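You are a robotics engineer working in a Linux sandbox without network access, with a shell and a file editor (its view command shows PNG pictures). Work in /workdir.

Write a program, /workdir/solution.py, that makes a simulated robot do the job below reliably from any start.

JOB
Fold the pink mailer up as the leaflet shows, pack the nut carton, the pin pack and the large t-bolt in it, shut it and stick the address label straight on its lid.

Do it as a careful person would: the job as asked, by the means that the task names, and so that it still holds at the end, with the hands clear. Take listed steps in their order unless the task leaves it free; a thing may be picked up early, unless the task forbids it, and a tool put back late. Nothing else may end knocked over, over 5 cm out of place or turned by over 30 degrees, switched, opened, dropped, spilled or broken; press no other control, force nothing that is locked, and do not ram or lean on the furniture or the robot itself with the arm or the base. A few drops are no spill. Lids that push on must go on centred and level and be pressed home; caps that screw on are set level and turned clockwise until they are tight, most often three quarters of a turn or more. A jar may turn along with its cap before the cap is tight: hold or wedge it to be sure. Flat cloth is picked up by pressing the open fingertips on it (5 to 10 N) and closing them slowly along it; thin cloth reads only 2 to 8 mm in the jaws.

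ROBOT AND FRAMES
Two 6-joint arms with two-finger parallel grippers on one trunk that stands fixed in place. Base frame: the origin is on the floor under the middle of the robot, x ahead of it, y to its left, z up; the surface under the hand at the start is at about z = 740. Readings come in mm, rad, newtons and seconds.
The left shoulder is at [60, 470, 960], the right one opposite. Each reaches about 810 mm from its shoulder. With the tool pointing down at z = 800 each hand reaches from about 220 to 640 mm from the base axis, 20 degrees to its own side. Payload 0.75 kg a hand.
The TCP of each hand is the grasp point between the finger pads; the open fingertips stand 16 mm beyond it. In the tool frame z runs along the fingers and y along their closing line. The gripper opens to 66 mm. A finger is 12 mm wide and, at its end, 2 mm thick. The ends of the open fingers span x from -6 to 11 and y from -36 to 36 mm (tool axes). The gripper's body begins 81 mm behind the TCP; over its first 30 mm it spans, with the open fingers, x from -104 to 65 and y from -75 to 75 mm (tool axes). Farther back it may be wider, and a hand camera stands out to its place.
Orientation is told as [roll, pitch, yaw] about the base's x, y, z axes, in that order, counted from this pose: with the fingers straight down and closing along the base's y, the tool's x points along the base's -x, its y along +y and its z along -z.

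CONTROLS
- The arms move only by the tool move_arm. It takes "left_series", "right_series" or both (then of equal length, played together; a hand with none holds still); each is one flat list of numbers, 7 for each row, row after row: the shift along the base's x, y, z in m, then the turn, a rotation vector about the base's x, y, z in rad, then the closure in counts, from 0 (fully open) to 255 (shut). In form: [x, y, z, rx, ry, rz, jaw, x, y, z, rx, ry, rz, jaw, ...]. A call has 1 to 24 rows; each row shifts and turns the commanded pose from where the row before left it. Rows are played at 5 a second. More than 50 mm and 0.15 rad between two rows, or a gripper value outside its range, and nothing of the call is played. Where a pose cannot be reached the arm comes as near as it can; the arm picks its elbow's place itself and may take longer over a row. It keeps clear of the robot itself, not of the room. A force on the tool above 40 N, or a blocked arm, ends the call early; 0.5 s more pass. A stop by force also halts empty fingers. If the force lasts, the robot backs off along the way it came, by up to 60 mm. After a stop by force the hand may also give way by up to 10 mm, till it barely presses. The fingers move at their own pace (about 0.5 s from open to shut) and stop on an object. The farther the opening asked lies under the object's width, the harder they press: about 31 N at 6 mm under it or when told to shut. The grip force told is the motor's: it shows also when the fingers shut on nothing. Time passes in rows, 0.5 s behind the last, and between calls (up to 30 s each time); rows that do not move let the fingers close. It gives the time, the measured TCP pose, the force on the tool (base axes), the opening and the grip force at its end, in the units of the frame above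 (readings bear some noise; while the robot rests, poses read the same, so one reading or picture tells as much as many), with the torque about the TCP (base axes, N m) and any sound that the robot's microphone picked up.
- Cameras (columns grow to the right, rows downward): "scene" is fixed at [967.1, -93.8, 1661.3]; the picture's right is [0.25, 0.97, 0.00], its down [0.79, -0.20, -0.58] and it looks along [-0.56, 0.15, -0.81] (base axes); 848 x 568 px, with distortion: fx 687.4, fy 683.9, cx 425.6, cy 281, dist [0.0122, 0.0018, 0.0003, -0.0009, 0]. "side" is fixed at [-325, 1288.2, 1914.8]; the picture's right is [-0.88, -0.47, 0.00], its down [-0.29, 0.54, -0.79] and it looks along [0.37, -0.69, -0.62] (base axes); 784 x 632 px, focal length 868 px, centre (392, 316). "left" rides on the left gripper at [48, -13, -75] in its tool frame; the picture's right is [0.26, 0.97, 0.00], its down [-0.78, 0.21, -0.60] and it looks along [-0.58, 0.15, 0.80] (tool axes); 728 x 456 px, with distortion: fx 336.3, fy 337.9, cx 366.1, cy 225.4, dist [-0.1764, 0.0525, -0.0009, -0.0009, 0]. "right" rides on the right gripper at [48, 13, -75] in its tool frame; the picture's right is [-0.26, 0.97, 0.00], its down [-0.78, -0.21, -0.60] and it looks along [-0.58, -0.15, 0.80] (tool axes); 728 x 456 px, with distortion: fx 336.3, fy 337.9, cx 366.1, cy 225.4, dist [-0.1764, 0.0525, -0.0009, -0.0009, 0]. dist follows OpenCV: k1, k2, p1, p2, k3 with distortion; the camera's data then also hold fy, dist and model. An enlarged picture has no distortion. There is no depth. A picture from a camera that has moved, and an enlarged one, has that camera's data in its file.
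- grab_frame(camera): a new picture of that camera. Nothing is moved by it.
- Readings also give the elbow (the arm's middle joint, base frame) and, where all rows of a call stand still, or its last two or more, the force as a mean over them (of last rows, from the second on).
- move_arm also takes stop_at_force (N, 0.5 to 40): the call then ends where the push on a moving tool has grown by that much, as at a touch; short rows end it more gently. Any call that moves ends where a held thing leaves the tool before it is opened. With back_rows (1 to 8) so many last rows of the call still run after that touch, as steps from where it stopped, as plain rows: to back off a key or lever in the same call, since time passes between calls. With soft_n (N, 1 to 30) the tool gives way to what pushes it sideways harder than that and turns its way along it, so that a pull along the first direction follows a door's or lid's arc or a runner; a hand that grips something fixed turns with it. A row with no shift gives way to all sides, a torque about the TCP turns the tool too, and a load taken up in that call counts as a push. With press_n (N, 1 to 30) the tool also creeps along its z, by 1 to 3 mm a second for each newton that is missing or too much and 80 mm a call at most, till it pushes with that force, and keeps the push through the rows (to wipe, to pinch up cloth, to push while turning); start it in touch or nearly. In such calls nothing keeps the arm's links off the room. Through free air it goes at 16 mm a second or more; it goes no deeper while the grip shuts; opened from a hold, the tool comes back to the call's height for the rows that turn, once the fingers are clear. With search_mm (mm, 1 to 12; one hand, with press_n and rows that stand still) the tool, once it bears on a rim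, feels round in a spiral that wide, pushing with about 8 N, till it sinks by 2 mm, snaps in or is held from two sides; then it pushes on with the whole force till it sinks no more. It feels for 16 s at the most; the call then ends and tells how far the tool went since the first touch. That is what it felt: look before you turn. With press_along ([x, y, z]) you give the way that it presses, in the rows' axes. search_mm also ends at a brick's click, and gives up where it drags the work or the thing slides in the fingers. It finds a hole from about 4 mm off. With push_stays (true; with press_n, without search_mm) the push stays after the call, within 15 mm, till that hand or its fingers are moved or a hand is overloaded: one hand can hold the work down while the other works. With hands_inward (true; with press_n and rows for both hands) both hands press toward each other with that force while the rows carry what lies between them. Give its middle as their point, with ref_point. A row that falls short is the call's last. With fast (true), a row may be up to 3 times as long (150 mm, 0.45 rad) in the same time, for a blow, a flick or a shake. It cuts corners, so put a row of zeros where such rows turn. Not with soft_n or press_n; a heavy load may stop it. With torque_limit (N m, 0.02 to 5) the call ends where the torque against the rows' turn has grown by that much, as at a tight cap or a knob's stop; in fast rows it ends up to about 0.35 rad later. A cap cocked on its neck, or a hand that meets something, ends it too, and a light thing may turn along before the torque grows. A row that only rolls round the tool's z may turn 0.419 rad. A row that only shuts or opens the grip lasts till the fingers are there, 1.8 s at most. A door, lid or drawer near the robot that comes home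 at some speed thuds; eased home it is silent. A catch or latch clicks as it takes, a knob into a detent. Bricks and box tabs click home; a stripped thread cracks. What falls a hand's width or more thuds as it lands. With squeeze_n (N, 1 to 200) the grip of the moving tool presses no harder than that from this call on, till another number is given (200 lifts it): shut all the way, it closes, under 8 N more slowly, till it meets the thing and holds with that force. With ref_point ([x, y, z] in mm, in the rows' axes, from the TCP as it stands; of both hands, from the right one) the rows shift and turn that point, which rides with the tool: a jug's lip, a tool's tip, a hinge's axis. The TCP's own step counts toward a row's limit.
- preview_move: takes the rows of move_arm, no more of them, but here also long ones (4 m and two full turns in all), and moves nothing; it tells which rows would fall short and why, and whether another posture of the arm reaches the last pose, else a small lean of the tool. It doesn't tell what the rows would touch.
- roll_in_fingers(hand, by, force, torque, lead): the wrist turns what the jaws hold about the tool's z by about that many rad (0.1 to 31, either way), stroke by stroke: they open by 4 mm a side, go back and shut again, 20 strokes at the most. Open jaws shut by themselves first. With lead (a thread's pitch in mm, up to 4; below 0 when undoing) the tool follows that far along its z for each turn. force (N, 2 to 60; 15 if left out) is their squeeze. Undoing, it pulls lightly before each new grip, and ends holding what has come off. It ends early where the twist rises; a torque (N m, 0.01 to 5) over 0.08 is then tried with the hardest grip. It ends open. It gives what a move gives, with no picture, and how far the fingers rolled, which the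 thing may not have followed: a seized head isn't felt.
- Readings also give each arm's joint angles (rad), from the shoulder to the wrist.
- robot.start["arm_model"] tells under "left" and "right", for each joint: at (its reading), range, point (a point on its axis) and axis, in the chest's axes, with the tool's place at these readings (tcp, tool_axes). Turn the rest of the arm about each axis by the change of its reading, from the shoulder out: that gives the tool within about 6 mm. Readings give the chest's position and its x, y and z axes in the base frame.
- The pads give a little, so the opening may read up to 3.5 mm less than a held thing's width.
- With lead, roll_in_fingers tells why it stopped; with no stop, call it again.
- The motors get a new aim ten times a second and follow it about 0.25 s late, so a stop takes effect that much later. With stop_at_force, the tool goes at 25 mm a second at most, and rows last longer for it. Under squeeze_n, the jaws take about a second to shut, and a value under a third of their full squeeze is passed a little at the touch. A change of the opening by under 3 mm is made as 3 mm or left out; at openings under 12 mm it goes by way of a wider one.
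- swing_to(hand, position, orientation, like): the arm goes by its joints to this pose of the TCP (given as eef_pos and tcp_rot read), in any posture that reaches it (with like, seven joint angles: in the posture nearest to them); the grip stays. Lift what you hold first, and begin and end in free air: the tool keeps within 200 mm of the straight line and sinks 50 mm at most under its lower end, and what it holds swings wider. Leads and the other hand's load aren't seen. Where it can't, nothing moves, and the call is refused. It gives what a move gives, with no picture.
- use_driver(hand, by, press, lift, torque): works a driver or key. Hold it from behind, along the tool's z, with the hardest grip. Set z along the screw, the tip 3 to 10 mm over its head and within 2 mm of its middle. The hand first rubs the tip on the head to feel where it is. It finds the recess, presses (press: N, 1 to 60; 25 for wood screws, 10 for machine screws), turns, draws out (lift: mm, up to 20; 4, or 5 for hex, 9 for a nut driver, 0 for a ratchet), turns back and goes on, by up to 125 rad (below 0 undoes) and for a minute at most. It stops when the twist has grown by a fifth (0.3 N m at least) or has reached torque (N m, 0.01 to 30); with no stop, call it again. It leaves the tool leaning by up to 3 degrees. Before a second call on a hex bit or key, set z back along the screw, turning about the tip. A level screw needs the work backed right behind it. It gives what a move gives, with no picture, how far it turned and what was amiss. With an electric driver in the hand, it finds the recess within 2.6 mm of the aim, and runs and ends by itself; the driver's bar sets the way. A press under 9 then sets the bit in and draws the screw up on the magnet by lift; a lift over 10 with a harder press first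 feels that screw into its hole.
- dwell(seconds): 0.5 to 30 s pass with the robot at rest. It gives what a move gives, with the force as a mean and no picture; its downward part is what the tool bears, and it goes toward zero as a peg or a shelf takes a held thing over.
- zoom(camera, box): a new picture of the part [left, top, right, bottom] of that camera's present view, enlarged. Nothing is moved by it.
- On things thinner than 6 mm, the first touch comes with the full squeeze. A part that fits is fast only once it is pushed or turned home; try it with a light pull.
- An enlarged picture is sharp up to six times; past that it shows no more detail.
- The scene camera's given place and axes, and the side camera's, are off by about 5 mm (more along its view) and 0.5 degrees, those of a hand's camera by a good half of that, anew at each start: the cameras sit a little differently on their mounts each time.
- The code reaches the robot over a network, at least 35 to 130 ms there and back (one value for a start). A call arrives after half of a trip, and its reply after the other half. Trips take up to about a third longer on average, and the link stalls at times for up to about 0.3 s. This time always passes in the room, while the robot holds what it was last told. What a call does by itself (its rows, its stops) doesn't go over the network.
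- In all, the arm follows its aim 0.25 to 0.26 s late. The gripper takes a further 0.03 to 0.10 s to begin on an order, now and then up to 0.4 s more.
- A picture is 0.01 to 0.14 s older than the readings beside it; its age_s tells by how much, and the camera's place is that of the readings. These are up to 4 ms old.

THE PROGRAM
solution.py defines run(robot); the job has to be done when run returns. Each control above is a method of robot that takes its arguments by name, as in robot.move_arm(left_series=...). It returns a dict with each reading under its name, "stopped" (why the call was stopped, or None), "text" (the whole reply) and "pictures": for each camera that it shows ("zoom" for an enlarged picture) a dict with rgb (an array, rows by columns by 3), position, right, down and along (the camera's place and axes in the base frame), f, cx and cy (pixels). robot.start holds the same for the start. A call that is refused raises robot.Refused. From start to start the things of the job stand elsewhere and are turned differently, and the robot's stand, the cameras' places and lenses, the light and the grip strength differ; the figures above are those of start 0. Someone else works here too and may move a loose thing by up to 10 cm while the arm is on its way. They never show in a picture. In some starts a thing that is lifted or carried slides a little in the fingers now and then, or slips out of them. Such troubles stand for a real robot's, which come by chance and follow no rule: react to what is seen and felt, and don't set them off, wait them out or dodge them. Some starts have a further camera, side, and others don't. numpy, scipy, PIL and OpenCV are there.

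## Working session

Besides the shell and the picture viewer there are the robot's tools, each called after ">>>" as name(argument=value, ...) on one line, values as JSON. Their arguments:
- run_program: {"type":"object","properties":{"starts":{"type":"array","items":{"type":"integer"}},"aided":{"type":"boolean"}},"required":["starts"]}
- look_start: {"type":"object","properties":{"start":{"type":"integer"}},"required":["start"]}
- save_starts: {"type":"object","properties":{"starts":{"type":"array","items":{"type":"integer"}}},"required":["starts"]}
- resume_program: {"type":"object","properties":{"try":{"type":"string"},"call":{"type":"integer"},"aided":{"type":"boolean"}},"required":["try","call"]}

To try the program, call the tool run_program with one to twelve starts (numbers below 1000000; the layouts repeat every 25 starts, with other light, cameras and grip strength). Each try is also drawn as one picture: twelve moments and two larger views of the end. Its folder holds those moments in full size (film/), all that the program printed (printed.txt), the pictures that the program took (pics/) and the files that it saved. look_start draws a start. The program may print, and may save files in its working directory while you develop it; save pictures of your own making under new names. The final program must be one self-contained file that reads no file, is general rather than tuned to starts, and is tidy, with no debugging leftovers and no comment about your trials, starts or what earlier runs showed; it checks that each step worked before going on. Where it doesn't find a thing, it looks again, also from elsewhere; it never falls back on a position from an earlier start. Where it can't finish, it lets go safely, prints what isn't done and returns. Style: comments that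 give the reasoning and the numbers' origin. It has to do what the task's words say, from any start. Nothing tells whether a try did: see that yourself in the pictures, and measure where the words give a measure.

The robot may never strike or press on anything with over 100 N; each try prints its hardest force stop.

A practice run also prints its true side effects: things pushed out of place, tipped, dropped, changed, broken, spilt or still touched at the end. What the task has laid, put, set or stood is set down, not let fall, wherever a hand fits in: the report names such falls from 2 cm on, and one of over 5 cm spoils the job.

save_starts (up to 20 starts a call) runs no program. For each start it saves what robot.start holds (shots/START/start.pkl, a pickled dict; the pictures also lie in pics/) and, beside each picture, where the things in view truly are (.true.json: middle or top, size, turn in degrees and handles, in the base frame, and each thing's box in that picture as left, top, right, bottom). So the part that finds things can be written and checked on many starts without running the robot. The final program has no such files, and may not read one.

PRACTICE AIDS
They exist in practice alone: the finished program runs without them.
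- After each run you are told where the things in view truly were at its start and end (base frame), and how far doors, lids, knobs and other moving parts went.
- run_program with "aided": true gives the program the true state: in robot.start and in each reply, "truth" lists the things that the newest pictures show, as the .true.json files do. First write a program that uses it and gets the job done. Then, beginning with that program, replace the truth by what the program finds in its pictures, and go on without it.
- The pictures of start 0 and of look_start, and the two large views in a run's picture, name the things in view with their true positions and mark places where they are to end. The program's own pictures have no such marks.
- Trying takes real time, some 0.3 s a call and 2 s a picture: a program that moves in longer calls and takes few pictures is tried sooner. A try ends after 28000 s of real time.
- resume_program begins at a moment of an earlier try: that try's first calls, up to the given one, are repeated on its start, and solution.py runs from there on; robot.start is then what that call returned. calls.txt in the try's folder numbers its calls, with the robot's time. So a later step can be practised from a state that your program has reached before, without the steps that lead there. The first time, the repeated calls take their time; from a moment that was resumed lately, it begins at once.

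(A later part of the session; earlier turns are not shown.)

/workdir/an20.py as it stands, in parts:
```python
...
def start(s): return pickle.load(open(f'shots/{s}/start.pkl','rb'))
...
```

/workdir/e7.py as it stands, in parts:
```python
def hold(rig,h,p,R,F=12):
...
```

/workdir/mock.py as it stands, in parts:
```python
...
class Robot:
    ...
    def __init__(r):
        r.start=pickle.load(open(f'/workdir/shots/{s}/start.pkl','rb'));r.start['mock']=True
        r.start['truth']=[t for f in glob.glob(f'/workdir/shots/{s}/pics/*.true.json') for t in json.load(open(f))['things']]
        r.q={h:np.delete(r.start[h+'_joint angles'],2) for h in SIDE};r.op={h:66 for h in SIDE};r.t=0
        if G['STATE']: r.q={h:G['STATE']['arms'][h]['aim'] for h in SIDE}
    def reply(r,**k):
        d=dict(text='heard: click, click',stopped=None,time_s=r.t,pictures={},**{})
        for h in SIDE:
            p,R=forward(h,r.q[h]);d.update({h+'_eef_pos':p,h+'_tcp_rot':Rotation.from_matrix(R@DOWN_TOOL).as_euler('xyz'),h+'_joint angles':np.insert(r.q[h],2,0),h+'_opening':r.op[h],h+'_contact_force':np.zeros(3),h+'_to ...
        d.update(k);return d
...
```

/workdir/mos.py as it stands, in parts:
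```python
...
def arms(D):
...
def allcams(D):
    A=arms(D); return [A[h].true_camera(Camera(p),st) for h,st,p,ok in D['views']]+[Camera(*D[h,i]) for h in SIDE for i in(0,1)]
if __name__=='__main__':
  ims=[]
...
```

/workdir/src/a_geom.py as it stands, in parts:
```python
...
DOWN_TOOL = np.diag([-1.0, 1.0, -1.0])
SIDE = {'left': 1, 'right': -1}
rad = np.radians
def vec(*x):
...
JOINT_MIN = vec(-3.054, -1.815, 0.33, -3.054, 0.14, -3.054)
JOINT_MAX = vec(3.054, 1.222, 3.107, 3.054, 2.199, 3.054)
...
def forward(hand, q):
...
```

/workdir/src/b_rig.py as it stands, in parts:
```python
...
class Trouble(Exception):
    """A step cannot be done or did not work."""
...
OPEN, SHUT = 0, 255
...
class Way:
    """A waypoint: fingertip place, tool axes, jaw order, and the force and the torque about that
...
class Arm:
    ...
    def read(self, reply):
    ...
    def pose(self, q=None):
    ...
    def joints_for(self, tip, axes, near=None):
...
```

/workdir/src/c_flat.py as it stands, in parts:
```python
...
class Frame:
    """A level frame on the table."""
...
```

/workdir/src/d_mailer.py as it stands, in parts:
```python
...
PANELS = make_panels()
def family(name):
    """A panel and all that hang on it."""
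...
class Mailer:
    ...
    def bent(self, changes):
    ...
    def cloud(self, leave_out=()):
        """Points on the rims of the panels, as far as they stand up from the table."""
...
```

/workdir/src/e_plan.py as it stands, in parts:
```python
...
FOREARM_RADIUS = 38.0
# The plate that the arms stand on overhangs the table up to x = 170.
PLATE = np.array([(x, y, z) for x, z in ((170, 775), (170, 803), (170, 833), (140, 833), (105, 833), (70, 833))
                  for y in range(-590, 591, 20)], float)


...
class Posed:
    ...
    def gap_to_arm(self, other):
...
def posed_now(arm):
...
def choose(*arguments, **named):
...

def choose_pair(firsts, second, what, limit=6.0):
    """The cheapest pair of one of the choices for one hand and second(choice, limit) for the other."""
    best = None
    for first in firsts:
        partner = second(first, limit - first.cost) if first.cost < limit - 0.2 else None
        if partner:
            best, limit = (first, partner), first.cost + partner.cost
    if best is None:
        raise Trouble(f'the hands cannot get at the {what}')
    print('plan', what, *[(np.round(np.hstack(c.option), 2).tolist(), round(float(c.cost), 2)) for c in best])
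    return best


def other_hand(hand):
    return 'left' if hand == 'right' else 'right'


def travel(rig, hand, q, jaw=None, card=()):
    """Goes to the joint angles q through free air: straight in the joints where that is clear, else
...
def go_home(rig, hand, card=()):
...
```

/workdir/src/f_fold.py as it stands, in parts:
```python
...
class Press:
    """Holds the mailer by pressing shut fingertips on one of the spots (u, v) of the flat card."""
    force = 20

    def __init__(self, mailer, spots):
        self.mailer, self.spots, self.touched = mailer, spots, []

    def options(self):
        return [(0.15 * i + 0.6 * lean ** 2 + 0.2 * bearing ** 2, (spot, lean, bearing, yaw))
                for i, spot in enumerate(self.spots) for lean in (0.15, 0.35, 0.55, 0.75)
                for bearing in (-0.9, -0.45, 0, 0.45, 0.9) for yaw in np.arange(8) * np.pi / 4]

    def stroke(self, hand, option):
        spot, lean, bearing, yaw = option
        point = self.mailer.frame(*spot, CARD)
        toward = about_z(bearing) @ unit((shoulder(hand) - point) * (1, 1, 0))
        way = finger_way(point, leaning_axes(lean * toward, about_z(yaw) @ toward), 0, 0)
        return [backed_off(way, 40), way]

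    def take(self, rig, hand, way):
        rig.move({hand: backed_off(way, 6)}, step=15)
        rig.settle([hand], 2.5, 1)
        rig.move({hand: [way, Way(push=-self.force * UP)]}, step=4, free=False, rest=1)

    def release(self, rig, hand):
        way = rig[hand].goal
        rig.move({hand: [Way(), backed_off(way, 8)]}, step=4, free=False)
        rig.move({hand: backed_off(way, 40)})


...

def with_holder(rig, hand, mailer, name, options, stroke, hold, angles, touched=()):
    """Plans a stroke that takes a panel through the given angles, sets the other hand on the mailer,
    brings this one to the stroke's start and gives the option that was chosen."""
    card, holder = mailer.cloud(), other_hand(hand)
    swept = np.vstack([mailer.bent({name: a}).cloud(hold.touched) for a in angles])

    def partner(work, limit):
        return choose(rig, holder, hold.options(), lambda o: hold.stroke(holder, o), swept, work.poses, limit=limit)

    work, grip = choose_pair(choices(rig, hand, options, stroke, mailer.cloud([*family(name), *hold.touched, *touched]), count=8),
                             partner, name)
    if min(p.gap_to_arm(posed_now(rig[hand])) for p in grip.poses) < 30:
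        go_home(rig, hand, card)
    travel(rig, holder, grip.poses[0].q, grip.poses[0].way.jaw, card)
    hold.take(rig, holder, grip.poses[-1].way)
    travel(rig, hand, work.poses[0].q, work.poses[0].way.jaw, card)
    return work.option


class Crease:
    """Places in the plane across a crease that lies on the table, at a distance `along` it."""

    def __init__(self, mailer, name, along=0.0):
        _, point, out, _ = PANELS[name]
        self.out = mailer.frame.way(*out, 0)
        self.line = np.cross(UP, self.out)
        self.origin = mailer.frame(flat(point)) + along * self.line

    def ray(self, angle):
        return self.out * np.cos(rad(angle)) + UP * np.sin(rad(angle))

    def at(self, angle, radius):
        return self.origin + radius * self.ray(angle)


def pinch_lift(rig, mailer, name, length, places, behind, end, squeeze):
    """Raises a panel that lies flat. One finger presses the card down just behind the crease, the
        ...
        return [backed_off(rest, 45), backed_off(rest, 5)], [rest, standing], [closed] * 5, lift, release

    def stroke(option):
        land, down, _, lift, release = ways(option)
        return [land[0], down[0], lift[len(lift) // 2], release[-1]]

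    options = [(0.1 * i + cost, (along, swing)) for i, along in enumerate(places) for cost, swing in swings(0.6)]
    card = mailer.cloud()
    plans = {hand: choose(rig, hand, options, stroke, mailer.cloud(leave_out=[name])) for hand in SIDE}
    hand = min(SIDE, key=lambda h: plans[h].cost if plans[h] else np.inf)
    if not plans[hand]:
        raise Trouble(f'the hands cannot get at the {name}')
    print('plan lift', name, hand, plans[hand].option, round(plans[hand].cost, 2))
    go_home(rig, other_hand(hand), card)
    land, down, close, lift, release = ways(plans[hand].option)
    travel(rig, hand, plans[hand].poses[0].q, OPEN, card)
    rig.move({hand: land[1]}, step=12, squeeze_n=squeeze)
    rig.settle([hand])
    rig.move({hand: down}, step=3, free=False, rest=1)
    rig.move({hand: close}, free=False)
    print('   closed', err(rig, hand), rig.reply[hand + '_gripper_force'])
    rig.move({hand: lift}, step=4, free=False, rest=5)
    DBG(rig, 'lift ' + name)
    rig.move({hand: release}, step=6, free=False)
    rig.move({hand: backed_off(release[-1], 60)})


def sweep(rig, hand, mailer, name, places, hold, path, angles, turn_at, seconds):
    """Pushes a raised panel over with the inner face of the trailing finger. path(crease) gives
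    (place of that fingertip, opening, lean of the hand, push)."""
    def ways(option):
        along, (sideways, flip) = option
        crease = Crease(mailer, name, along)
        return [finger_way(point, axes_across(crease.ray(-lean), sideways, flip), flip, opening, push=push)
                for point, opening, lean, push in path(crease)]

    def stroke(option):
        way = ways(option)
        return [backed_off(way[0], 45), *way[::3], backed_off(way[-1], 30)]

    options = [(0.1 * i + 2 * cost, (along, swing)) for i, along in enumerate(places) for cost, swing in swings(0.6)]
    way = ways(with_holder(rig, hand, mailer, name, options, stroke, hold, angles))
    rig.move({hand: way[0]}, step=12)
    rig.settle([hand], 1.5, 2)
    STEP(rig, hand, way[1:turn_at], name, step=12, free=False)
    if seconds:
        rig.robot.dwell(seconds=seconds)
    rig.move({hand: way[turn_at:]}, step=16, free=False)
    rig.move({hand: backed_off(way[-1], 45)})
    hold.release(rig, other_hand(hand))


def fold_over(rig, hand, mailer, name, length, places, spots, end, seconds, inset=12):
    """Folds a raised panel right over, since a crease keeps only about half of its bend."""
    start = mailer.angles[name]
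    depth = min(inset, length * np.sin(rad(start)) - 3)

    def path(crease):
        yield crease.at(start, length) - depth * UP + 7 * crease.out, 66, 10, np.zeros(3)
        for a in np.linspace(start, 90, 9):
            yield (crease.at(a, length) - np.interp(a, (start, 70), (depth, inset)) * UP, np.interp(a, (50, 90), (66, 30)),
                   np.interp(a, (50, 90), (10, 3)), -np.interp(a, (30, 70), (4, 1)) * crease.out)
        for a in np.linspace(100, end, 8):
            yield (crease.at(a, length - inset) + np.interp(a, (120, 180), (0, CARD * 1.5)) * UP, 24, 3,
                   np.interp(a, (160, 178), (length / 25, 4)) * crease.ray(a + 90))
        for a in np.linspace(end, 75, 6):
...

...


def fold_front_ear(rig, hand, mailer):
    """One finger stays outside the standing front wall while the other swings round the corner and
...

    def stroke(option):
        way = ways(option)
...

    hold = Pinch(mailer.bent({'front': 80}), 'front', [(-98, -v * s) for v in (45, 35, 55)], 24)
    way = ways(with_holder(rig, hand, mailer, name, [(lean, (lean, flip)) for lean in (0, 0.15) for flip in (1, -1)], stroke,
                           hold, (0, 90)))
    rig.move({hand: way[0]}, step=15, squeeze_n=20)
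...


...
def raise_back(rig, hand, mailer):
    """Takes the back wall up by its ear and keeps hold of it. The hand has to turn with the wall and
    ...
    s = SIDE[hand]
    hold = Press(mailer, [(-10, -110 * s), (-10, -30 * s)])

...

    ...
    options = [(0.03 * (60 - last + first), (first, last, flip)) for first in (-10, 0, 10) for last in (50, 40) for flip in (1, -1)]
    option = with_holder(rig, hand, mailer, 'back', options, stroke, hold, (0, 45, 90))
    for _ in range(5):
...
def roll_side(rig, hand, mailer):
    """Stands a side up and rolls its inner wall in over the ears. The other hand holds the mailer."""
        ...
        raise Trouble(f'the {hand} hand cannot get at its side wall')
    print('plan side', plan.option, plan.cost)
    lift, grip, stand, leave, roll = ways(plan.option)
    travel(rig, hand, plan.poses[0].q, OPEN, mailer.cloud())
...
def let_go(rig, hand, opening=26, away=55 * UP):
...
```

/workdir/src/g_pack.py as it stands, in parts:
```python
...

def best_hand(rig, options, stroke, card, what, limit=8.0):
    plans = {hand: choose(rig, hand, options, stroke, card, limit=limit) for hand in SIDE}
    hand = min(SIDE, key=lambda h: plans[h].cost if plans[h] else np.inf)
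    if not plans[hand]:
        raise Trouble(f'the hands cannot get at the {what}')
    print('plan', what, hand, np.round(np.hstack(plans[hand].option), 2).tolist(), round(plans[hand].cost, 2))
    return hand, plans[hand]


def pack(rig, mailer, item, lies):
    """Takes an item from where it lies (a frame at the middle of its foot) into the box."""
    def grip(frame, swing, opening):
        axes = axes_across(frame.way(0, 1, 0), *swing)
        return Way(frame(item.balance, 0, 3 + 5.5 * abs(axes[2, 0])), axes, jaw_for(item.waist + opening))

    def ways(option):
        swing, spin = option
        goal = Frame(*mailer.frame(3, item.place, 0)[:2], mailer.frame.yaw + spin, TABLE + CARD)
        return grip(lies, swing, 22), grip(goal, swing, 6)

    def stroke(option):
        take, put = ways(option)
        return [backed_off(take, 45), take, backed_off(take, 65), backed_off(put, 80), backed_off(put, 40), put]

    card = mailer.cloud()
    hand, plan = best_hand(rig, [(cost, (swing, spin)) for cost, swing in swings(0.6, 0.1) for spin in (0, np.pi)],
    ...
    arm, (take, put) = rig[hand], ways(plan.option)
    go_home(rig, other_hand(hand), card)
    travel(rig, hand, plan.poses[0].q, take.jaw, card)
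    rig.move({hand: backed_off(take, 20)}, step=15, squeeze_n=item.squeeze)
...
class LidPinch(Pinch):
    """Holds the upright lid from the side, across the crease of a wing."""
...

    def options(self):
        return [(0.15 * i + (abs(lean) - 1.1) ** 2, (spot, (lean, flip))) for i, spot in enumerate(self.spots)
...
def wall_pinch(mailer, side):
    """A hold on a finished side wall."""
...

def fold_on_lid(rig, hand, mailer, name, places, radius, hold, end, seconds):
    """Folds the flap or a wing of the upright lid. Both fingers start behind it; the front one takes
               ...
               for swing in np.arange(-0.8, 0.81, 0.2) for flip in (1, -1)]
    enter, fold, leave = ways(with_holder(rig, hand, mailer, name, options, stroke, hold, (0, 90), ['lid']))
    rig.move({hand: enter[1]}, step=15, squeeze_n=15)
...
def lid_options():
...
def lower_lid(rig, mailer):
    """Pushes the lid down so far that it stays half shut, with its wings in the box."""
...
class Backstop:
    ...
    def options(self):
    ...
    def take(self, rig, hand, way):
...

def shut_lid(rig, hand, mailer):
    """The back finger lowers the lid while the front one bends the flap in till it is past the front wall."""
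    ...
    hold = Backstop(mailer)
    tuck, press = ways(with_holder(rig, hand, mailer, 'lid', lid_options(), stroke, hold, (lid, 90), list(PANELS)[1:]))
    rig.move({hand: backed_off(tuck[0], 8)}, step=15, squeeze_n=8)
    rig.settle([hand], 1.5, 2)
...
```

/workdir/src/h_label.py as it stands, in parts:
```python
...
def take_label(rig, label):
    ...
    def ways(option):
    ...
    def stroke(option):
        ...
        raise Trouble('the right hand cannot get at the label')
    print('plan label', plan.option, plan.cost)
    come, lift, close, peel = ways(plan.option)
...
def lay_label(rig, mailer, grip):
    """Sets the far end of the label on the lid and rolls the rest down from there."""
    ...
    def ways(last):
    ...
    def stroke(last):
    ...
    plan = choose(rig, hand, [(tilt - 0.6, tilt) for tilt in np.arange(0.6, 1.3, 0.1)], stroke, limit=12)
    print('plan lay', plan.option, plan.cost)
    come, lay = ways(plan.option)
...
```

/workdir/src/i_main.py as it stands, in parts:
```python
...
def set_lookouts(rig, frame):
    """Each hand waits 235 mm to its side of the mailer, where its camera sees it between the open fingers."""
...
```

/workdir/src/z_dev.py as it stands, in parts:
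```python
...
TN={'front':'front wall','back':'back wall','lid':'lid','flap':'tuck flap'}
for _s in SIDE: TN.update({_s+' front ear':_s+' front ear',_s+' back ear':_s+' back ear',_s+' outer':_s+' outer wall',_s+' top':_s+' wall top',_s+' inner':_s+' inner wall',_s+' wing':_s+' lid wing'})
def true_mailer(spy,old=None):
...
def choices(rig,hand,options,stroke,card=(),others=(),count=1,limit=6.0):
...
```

View /workdir/v/a.png

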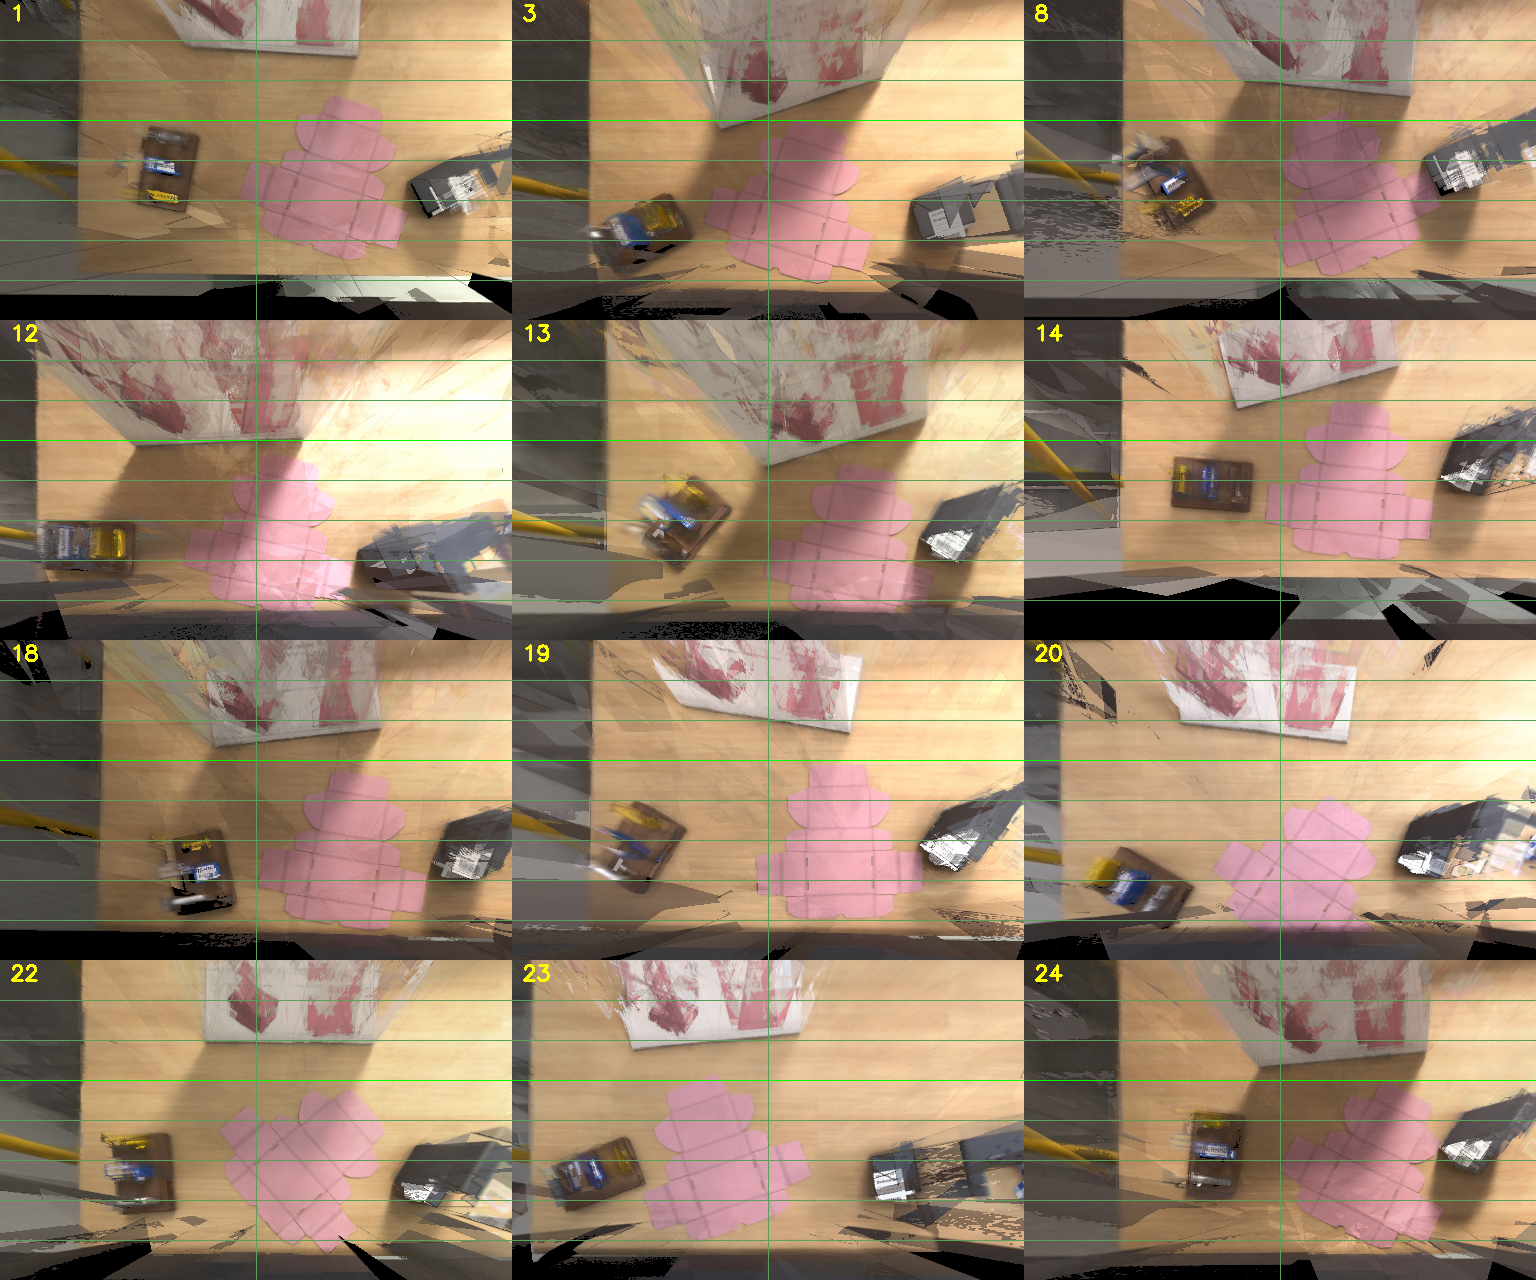

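```bash
cd /workdir
python3 - <<'E'
s=open('src/e_plan.py').read()
s=s.replace('''# The plate that the arms stand on overhangs the table up to x = 170.
PLATE = np.array([(x, y, z) for x, z in ((170, 775), (170, 803), (170, 833), (140, 833), (105, 833), (70, 833))
                  for y in range(-590, 591, 20)], float)
''','''# The plate that the arms stand on overhangs the table up to x = 170; their feet taper upward from it.
PLATE = np.array([(x, y, z) for x, z in ((170, 775), (170, 803), (170, 833), (140, 833), (105, 833), (70, 833))
                  for y in range(-590, 591, 20)]
                 + [(60 + r * np.cos(a), y + r * np.sin(a), z) for r, z in ((85, 865), (70, 900), (55, 935))
                    for a in np.linspace(-1.6, 1.6, 11) for y in (-470, 470)], float)
''')
old=s[s.index("def choose_pair("):s.index("def other_hand(")]
new='''def best_hand(rig, options, stroke, card, what, limit=8.0):
    """The hand that does a stroke at the least cost, and how."""
    plans = {hand: choose(rig, hand, options, stroke, card, limit=limit) for hand in SIDE}
    hand = min(SIDE, key=lambda h: plans[h].cost if plans[h] else np.inf)
    if not plans[hand]:
        raise Trouble(f'the hands cannot get at the {what}')
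    PLAN(what, hand, plans[hand])
    return hand, plans[hand]


def best_pair(hands, firsts, second, what, limit=9.0):
    """The cheapest of: one of the hands, one of its choices firsts(hand), and a choice for the other
    hand, second(other, poses of the first, limit)."""
    best = None
    for hand, first in sorted(((h, c) for h in hands for c in firsts(h)), key=lambda each: each[1].cost):
        partner = second(other_hand(hand), first.poses, limit - first.cost) if first.cost < limit - 0.2 else None
        if partner:
            best, limit = (hand, first, partner), first.cost + partner.cost
    if best is None:
        raise Trouble(f'the hands cannot get at the {what}')
    PLAN(what, *best)
    return best


'''
s=s.replace(old,new); open('src/e_plan.py','w').write(s)

s=open('src/g_pack.py').read()
s=s.replace(s[s.index("def best_hand("):s.index("def pack(")],"")
s=s.replace("def fold_on_lid(rig, hand, mailer","def fold_on_lid(rig, hand, mailer").replace("ways(with_holder(rig, hand, mailer, name, options, stroke, hold, (0, 90), ['lid']))","ways(with_holder(rig, [hand], mailer, name, options, stroke, hold, (0, 90), ['lid'])[1])")
s=s.replace("def shut_lid(rig, hand, mailer)","def shut_lid(rig, mailer)").replace("    tuck, press = ways(with_holder(rig, hand, mailer, 'lid', lid_options(), stroke, hold, (lid, 90), list(PANELS)[1:]))\n","    hand, option = with_holder(rig, SIDE, mailer, 'lid', lid_options(), stroke, hold, (lid, 90), list(PANELS)[1:])\n    tuck, press = ways(option)\n")
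open('src/g_pack.py','w').write(s)

s=open('src/f_fold.py').read()
old=s[s.index("def with_holder("):s.index("class Crease:")]
new='''def with_holder(rig, hands, mailer, name, options, stroke, hold, angles, touched=()):
    """Plans a stroke of one of the hands that takes a panel through the given angles, sets the other
    hand on the mailer and brings the first to the stroke's start. Gives that hand and its option."""
    card, rest = mailer.cloud(), mailer.cloud([*family(name), *hold.touched, *touched])
    swept = np.vstack([mailer.bent({name: a}).cloud(hold.touched) for a in angles])

    def partner(holder, poses, limit):
        return choose(rig, holder, hold.options(holder), lambda o: hold.stroke(holder, o), swept, poses, limit=limit)

    hand, work, grip = best_pair(hands, lambda h: choices(rig, h, options, stroke, rest, count=8), partner, name)
    holder = other_hand(hand)
    if min(p.gap_to_arm(posed_now(rig[hand])) for p in grip.poses) < 30:
        go_home(rig, hand, card)
    travel(rig, holder, grip.poses[0].q, grip.poses[0].way.jaw, card)
    hold.take(rig, holder, grip.poses[-1].way)
    travel(rig, hand, work.poses[0].q, work.poses[0].way.jaw, card)
    return hand, work.option


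'''
s=s.replace(old,new).replace("def options(self):","def options(self, hand):")
old=s[s.index("    plans = {hand: choose(rig, hand, options, stroke, mailer.cloud(leave_out=[name]))"):s.index("    go_home(rig, other_hand(hand), card)\n    land")]
s=s.replace(old,"    hand, plan = best_hand(rig, options, stroke, mailer.cloud(leave_out=[name]), name)\n").replace("plans[hand].","plan.")
s=s.replace("def sweep(rig, hand, mailer","def sweep(rig, mailer").replace("    way = ways(with_holder(rig, hand, mailer, name, options, stroke, hold, angles))\n","    hand, option = with_holder(rig, SIDE, mailer, name, options, stroke, hold, angles)\n    way = ways(option)\n")
s=s.replace("def fold_over(rig, hand, mailer","def fold_over(rig, mailer").replace("    sweep(rig, hand, mailer, name","    sweep(rig, mailer, name")
s=s.replace("""    way = ways(with_holder(rig, hand, mailer, name, [(lean, (lean, flip)) for lean in (0, 0.15) for flip in (1, -1)], stroke,
                           hold, (0, 90)))""","""    options = [(lean + 4 * lean ** 2, (lean, flip)) for lean in (0, 0.15, 0.3) for flip in (1, -1)]
    way = ways(with_holder(rig, [hand], mailer, name, options, stroke, hold, (0, 90))[1])""")
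s=s.replace("    option = with_holder(rig, hand, mailer, 'back', options, stroke, hold, (0, 45, 90))","    _, option = with_holder(rig, [hand], mailer, 'back', options, stroke, hold, (0, 45, 90))")
s=s.replace("    print('plan side', plan.option, plan.cost)\n","    PLAN('side', hand, plan)\n")
s=s.replace("""for i, spot in enumerate(self.spots) for lean in (0.15, 0.35, 0.55, 0.75)""","""for i, spot in enumerate((u, v * SIDE[hand]) for u, v in self.spots) for lean in (0.15, 0.35, 0.55, 0.75)""")
s=s.replace('''one of the spots (u, v) of the flat card."""''','''one of the spots (u, v) of the flat card;
    v counts toward the side of the hand that holds."""''')
s=s.replace("hold = Press(mailer, [(-10, -110 * s), (-10, -30 * s)])","hold = Press(mailer, [(-10, 110), (-10, 30)])")
open('src/f_fold.py','w').write(s)
s=open('src/g_pack.py').read().replace("def options(self):","def options(self, hand):"); open('src/g_pack.py','w').write(s)
s=open('src/h_label.py').read().replace("print('plan label', plan.option, plan.cost)","PLAN('label', 'right', plan)").replace("print('plan lay', plan.option, plan.cost)","PLAN('lay', 'right', plan)"); open('src/h_label.py','w').write(s)
E
cat >> src/z_dev.py <<'E'
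def PLAN(what,hand,*plans): print('  plan',what,hand[0],*[(np.round(np.hstack(c.option),2).tolist(),round(float(c.cost),2)) for c in plans])
E
cat > feas.py <<'E'
"""dry-run costs of each step at a pose of the mailer: feas.py out.pkl part parts stage"""
from lib import *
import sys,time,builtins
class Robot:
    def __init__(r):
        r.q={h:vec(.7,0,1.5,0,1.6,.7) for h in SIDE};r.op={h:66 for h in SIDE}; r.start=r.reply()
    def reply(r,**k):
        d=dict(text='heard: click, click',stopped=None,pictures={})
        for h in SIDE:
            p,R=forward(h,r.q[h]);d.update({h+'_eef_pos':p,h+'_tcp_rot':Rotation.from_matrix(R@DOWN_TOOL).as_euler('xyz'),h+'_joint angles':np.insert(r.q[h],2,0),h+'_opening':r.op[h],h+'_contact_force':np.zeros(3),h+'_torque':np.zeros(3),h+'_gripper_force':0})
        return d
    def dwell(r,seconds): return r.reply()
class Dry(Rig):
    def move(s,paths,**k):
        for h,p in paths.items():
            a=s[h]
            for w in (p if isinstance(p,(list,tuple)) else [p]):
                g=a.goal; a.goal=g=Way(g.tip if w.tip is None else w.tip,g.axes if w.axes is None else w.axes,g.jaw if w.jaw is None else w.jaw)
                q=a.joints_for(g.tip,g.axes,a.q)
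                if q is None or (q<JOINT_MIN).any() or (q>JOINT_MAX).any(): raise Trouble('reach')
                a.q=q
        s.reply=s.robot.reply(); s.clicks+=2; return True
    def settle(s,*a,**k): pass
COST=[]
def PLAN(what,hand,*plans): COST.append((what,hand,sum(p.cost for p in plans),[p.option for p in plans]))
def DBG(*a,**k): pass
LDBG=DBG
def STEP(rig,hand,ways,name,n=None,**k): rig.move({hand:ways})
LSTEP=STEP
def err(*a): return ''
def survey(rig,M,*a): return M
def print(*a,**k): pass
def steps(stage):
    if stage=='flat':
        for h in SIDE: yield h[0]+'in',lambda r,M:pinch_lift(r,M,h+' inner',56.8,(0,),5.5,45,10),{h+' inner':20}
        yield 'Flift',lambda r,M:pinch_lift(r,M,'front',58.3,(-40,40,-65,65),3.5,30,12),{'front':10}
        yield 'Ffold',lambda r,M:fold_over(r,M,'front',58.3,(-35,35,-55,55),[(22,20),(22,50)],143,8),{'front':85}
        for h in SIDE: yield h[0]+'Fe',lambda r,M:fold_front_ear(r,h,M),{h+' front ear':92}
        for h in SIDE:
            n=h+' back ear'
            yield h[0]+'Bl',lambda r,M:pinch_lift(r,M,n,49,(0,),12,35,9),{n:15}
            yield h[0]+'Bf',lambda r,M:fold_over(r,M,n,49,(0,),[(80,20),(30,20),(30,50),(30,110)],178,.5,inset=10),{n:92}
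        def form(h):
            def f(r,M):
                o=other_hand(h); M=raise_back(r,h,M); roll_side(r,o,M); let_go(r,h); go_home(r,h,M.cloud())
                roll_side(r,h,M.bent({o+' outer':90,o+' top':90,o+' inner':90}))
            return f
        for h in SIDE: yield 'form'+h[0],form(h),{}
    else:
        for h in SIDE: yield h[0]+'flap',lambda r,M:fold_on_lid(r,h,M,'flap',[(215.5,v*SIDE[h]) for v in(30,45)],40,LidPinch(M,other_hand(h)),118,2),{}
        for h,s in SIDE.items(): yield h[0]+'wing',lambda r,M:fold_on_lid(r,h,M.bent({'flap':63}),h+' wing',[(u,77.5*s) for u in(150,158)],36,wall_pinch(M,other_hand(h)),175,0),{'flap':63,h+' wing':88}
        yield 'lower',lambda r,M:lower_lid(r,M),{'lid':41}
        yield 'shut',lambda r,M:shut_lid(r,M),{'lid':90,'flap':90}
        def lay(r,M):
            r['right'].goal.jaw=SHUT; lay_label(r,M,(.8,(0,FLIP)))
        for FLIP in (1,-1): yield 'lay%d'%FLIP,lay,{}
BOX={'front':90,'back':90,**{f'{h} {p}':90 for h in SIDE for p in('front ear','back ear','outer','top','inner')}}
def dry(x,y,yaw,stage,room=None,only=None):
    M=Mailer(Frame(x,y,rad(yaw))).bent(BOX if stage=='box' else {}); out={}
    for name,act,after in steps(stage):
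        if only is None or name in only:
            rig=Dry(Robot()); set_lookouts(rig,M.frame); COST.clear()
            if room is not None: rig.room=room
            for a in rig.arms.values(): a.q=a.lookout; a.goal=Way(*a.pose(),OPEN)
            try: act(rig,M); out[name]=(max(c[2] for c in COST),''.join(c[1][0] for c in COST),list(COST))
            except (Trouble,AttributeError) as e: out[name]=(99,str(e),list(COST))
        M=M.bent(after)
    return out
def line(o): return ' '.join('%s %s'%(k,'%.1f%s'%v[:2] if v[0]<99 else 'X' if 'get at' in v[1] else 'X('+v[1][:9]+')') for k,v in o.items())
import lib
if __name__=='__main__':
    lib.__dict__.update({k:globals()[k] for k in('PLAN','DBG','LDBG','STEP','LSTEP','err','survey','print')})
    stage=sys.argv[1]
    for p in sys.argv[2:]:
        p=eval(p); t=time.time(); builtins.print(p,line(dry(*p,stage)),'%.0fs'%(time.time()-t),flush=True)
else: lib.__dict__.update({k:globals()[k] for k in('PLAN','DBG','LDBG','STEP','LSTEP','err','survey','print')})
E
export OMP_NUM_THREADS=1; (python3 feas.py flat 360,0,0 340,0,0 320,0,0 320,0,-20 300,0,-20 400,0,0 > /tmp/f1 &  python3 feas.py flat 360,-140,0 340,-140,-16 340,-140,16 320,-140,-16 380,-140,0 360,-70,0 > /tmp/f2; wait); cat /tmp/f1 /tmp/f2
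```

```text
(360, 0, 0) lin 0.0l rin 0.0r Flift 0.0l Ffold 0.8l lFe 2.7l rFe 2.7r lBl 0.1l lBf 0.5l rBl 0.1r rBf 0.5r forml 0.8lrl formr 0.8rlr 24s
(340, 0, 0) lin 0.0l rin 0.0r Flift 1.0l Ffold X lFe 3.0l rFe 3.0r lBl 0.1l lBf 0.5l rBl 0.1r rBf 0.5r forml 0.8lrl formr 0.8rlr 16s
(320, 0, 0) lin 0.0l rin 0.0r Flift X Ffold X lFe 7.9l rFe 7.9r lBl 0.0l lBf 0.5l rBl 0.0r rBf 0.5r forml 1.0lrl formr 1.0rlr 17s
(320, 0, -20) lin 0.0l rin 0.0r Flift 0.3l Ffold 1.5l lFe X rFe X lBl 0.1l lBf 0.5l rBl 0.0r rBf 0.5r forml 1.5lrl formr 1.4rlr 13s
(300, 0, -20) lin 0.0l rin 0.1r Flift 0.8l Ffold X lFe X rFe X lBl 0.1l lBf 0.6l rBl 0.0r rBf 0.6r forml 5.7lrl formr 5.7rlr 15s
(400, 0, 0) lin 0.0l rin 0.0r Flift 0.0l Ffold 0.7l lFe 2.3l rFe 2.3r lBl 0.2l lBf 0.6l rBl 0.2r rBf 0.6r forml 1.0lrl formr 1.0rlr 17s
(360, -140, 0) lin 1.8r rin 0.0r Flift 0.0r Ffold 1.0l lFe 1.9l rFe 4.1r lBl 0.1r lBf X rBl 0.0r rBf 0.5r forml X formr X 14s
(340, -140, -16) lin 0.5l rin 0.1r Flift 0.0r Ffold 0.9l lFe X rFe 3.5r lBl 0.0r lBf X rBl 0.0r rBf 0.5r forml X formr 1.6rlr 10s
(340, -140, 16) lin 0.1r rin 0.0r Flift 0.1r Ffold 1.2r lFe 2.2l rFe X lBl 0.0r lBf X rBl 0.0r rBf 0.5r forml X formr X 13s
(320, -140, -16) lin 0.5l rin 0.1r Flift 0.3r Ffold 5.2l lFe X rFe 7.5r lBl 0.1r lBf X rBl 0.0r rBf 0.6r forml X formr 1.8rlr 12s
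(380, -140, 0) lin 1.7r rin 0.0r Flift 0.0r Ffold 1.0l lFe 1.9l rFe 3.5r lBl 0.1r lBf X rBl 0.0r rBf 0.5r forml X formr X 9s
(360, -70, 0) lin 0.1l rin 0.0r Flift 0.0r Ffold 0.8l lFe 2.0l rFe 4.1r lBl 6.1r lBf 1.1l rBl 0.0r rBf 0.6r forml 1.4lrl formr 0.8rlr 19s
```

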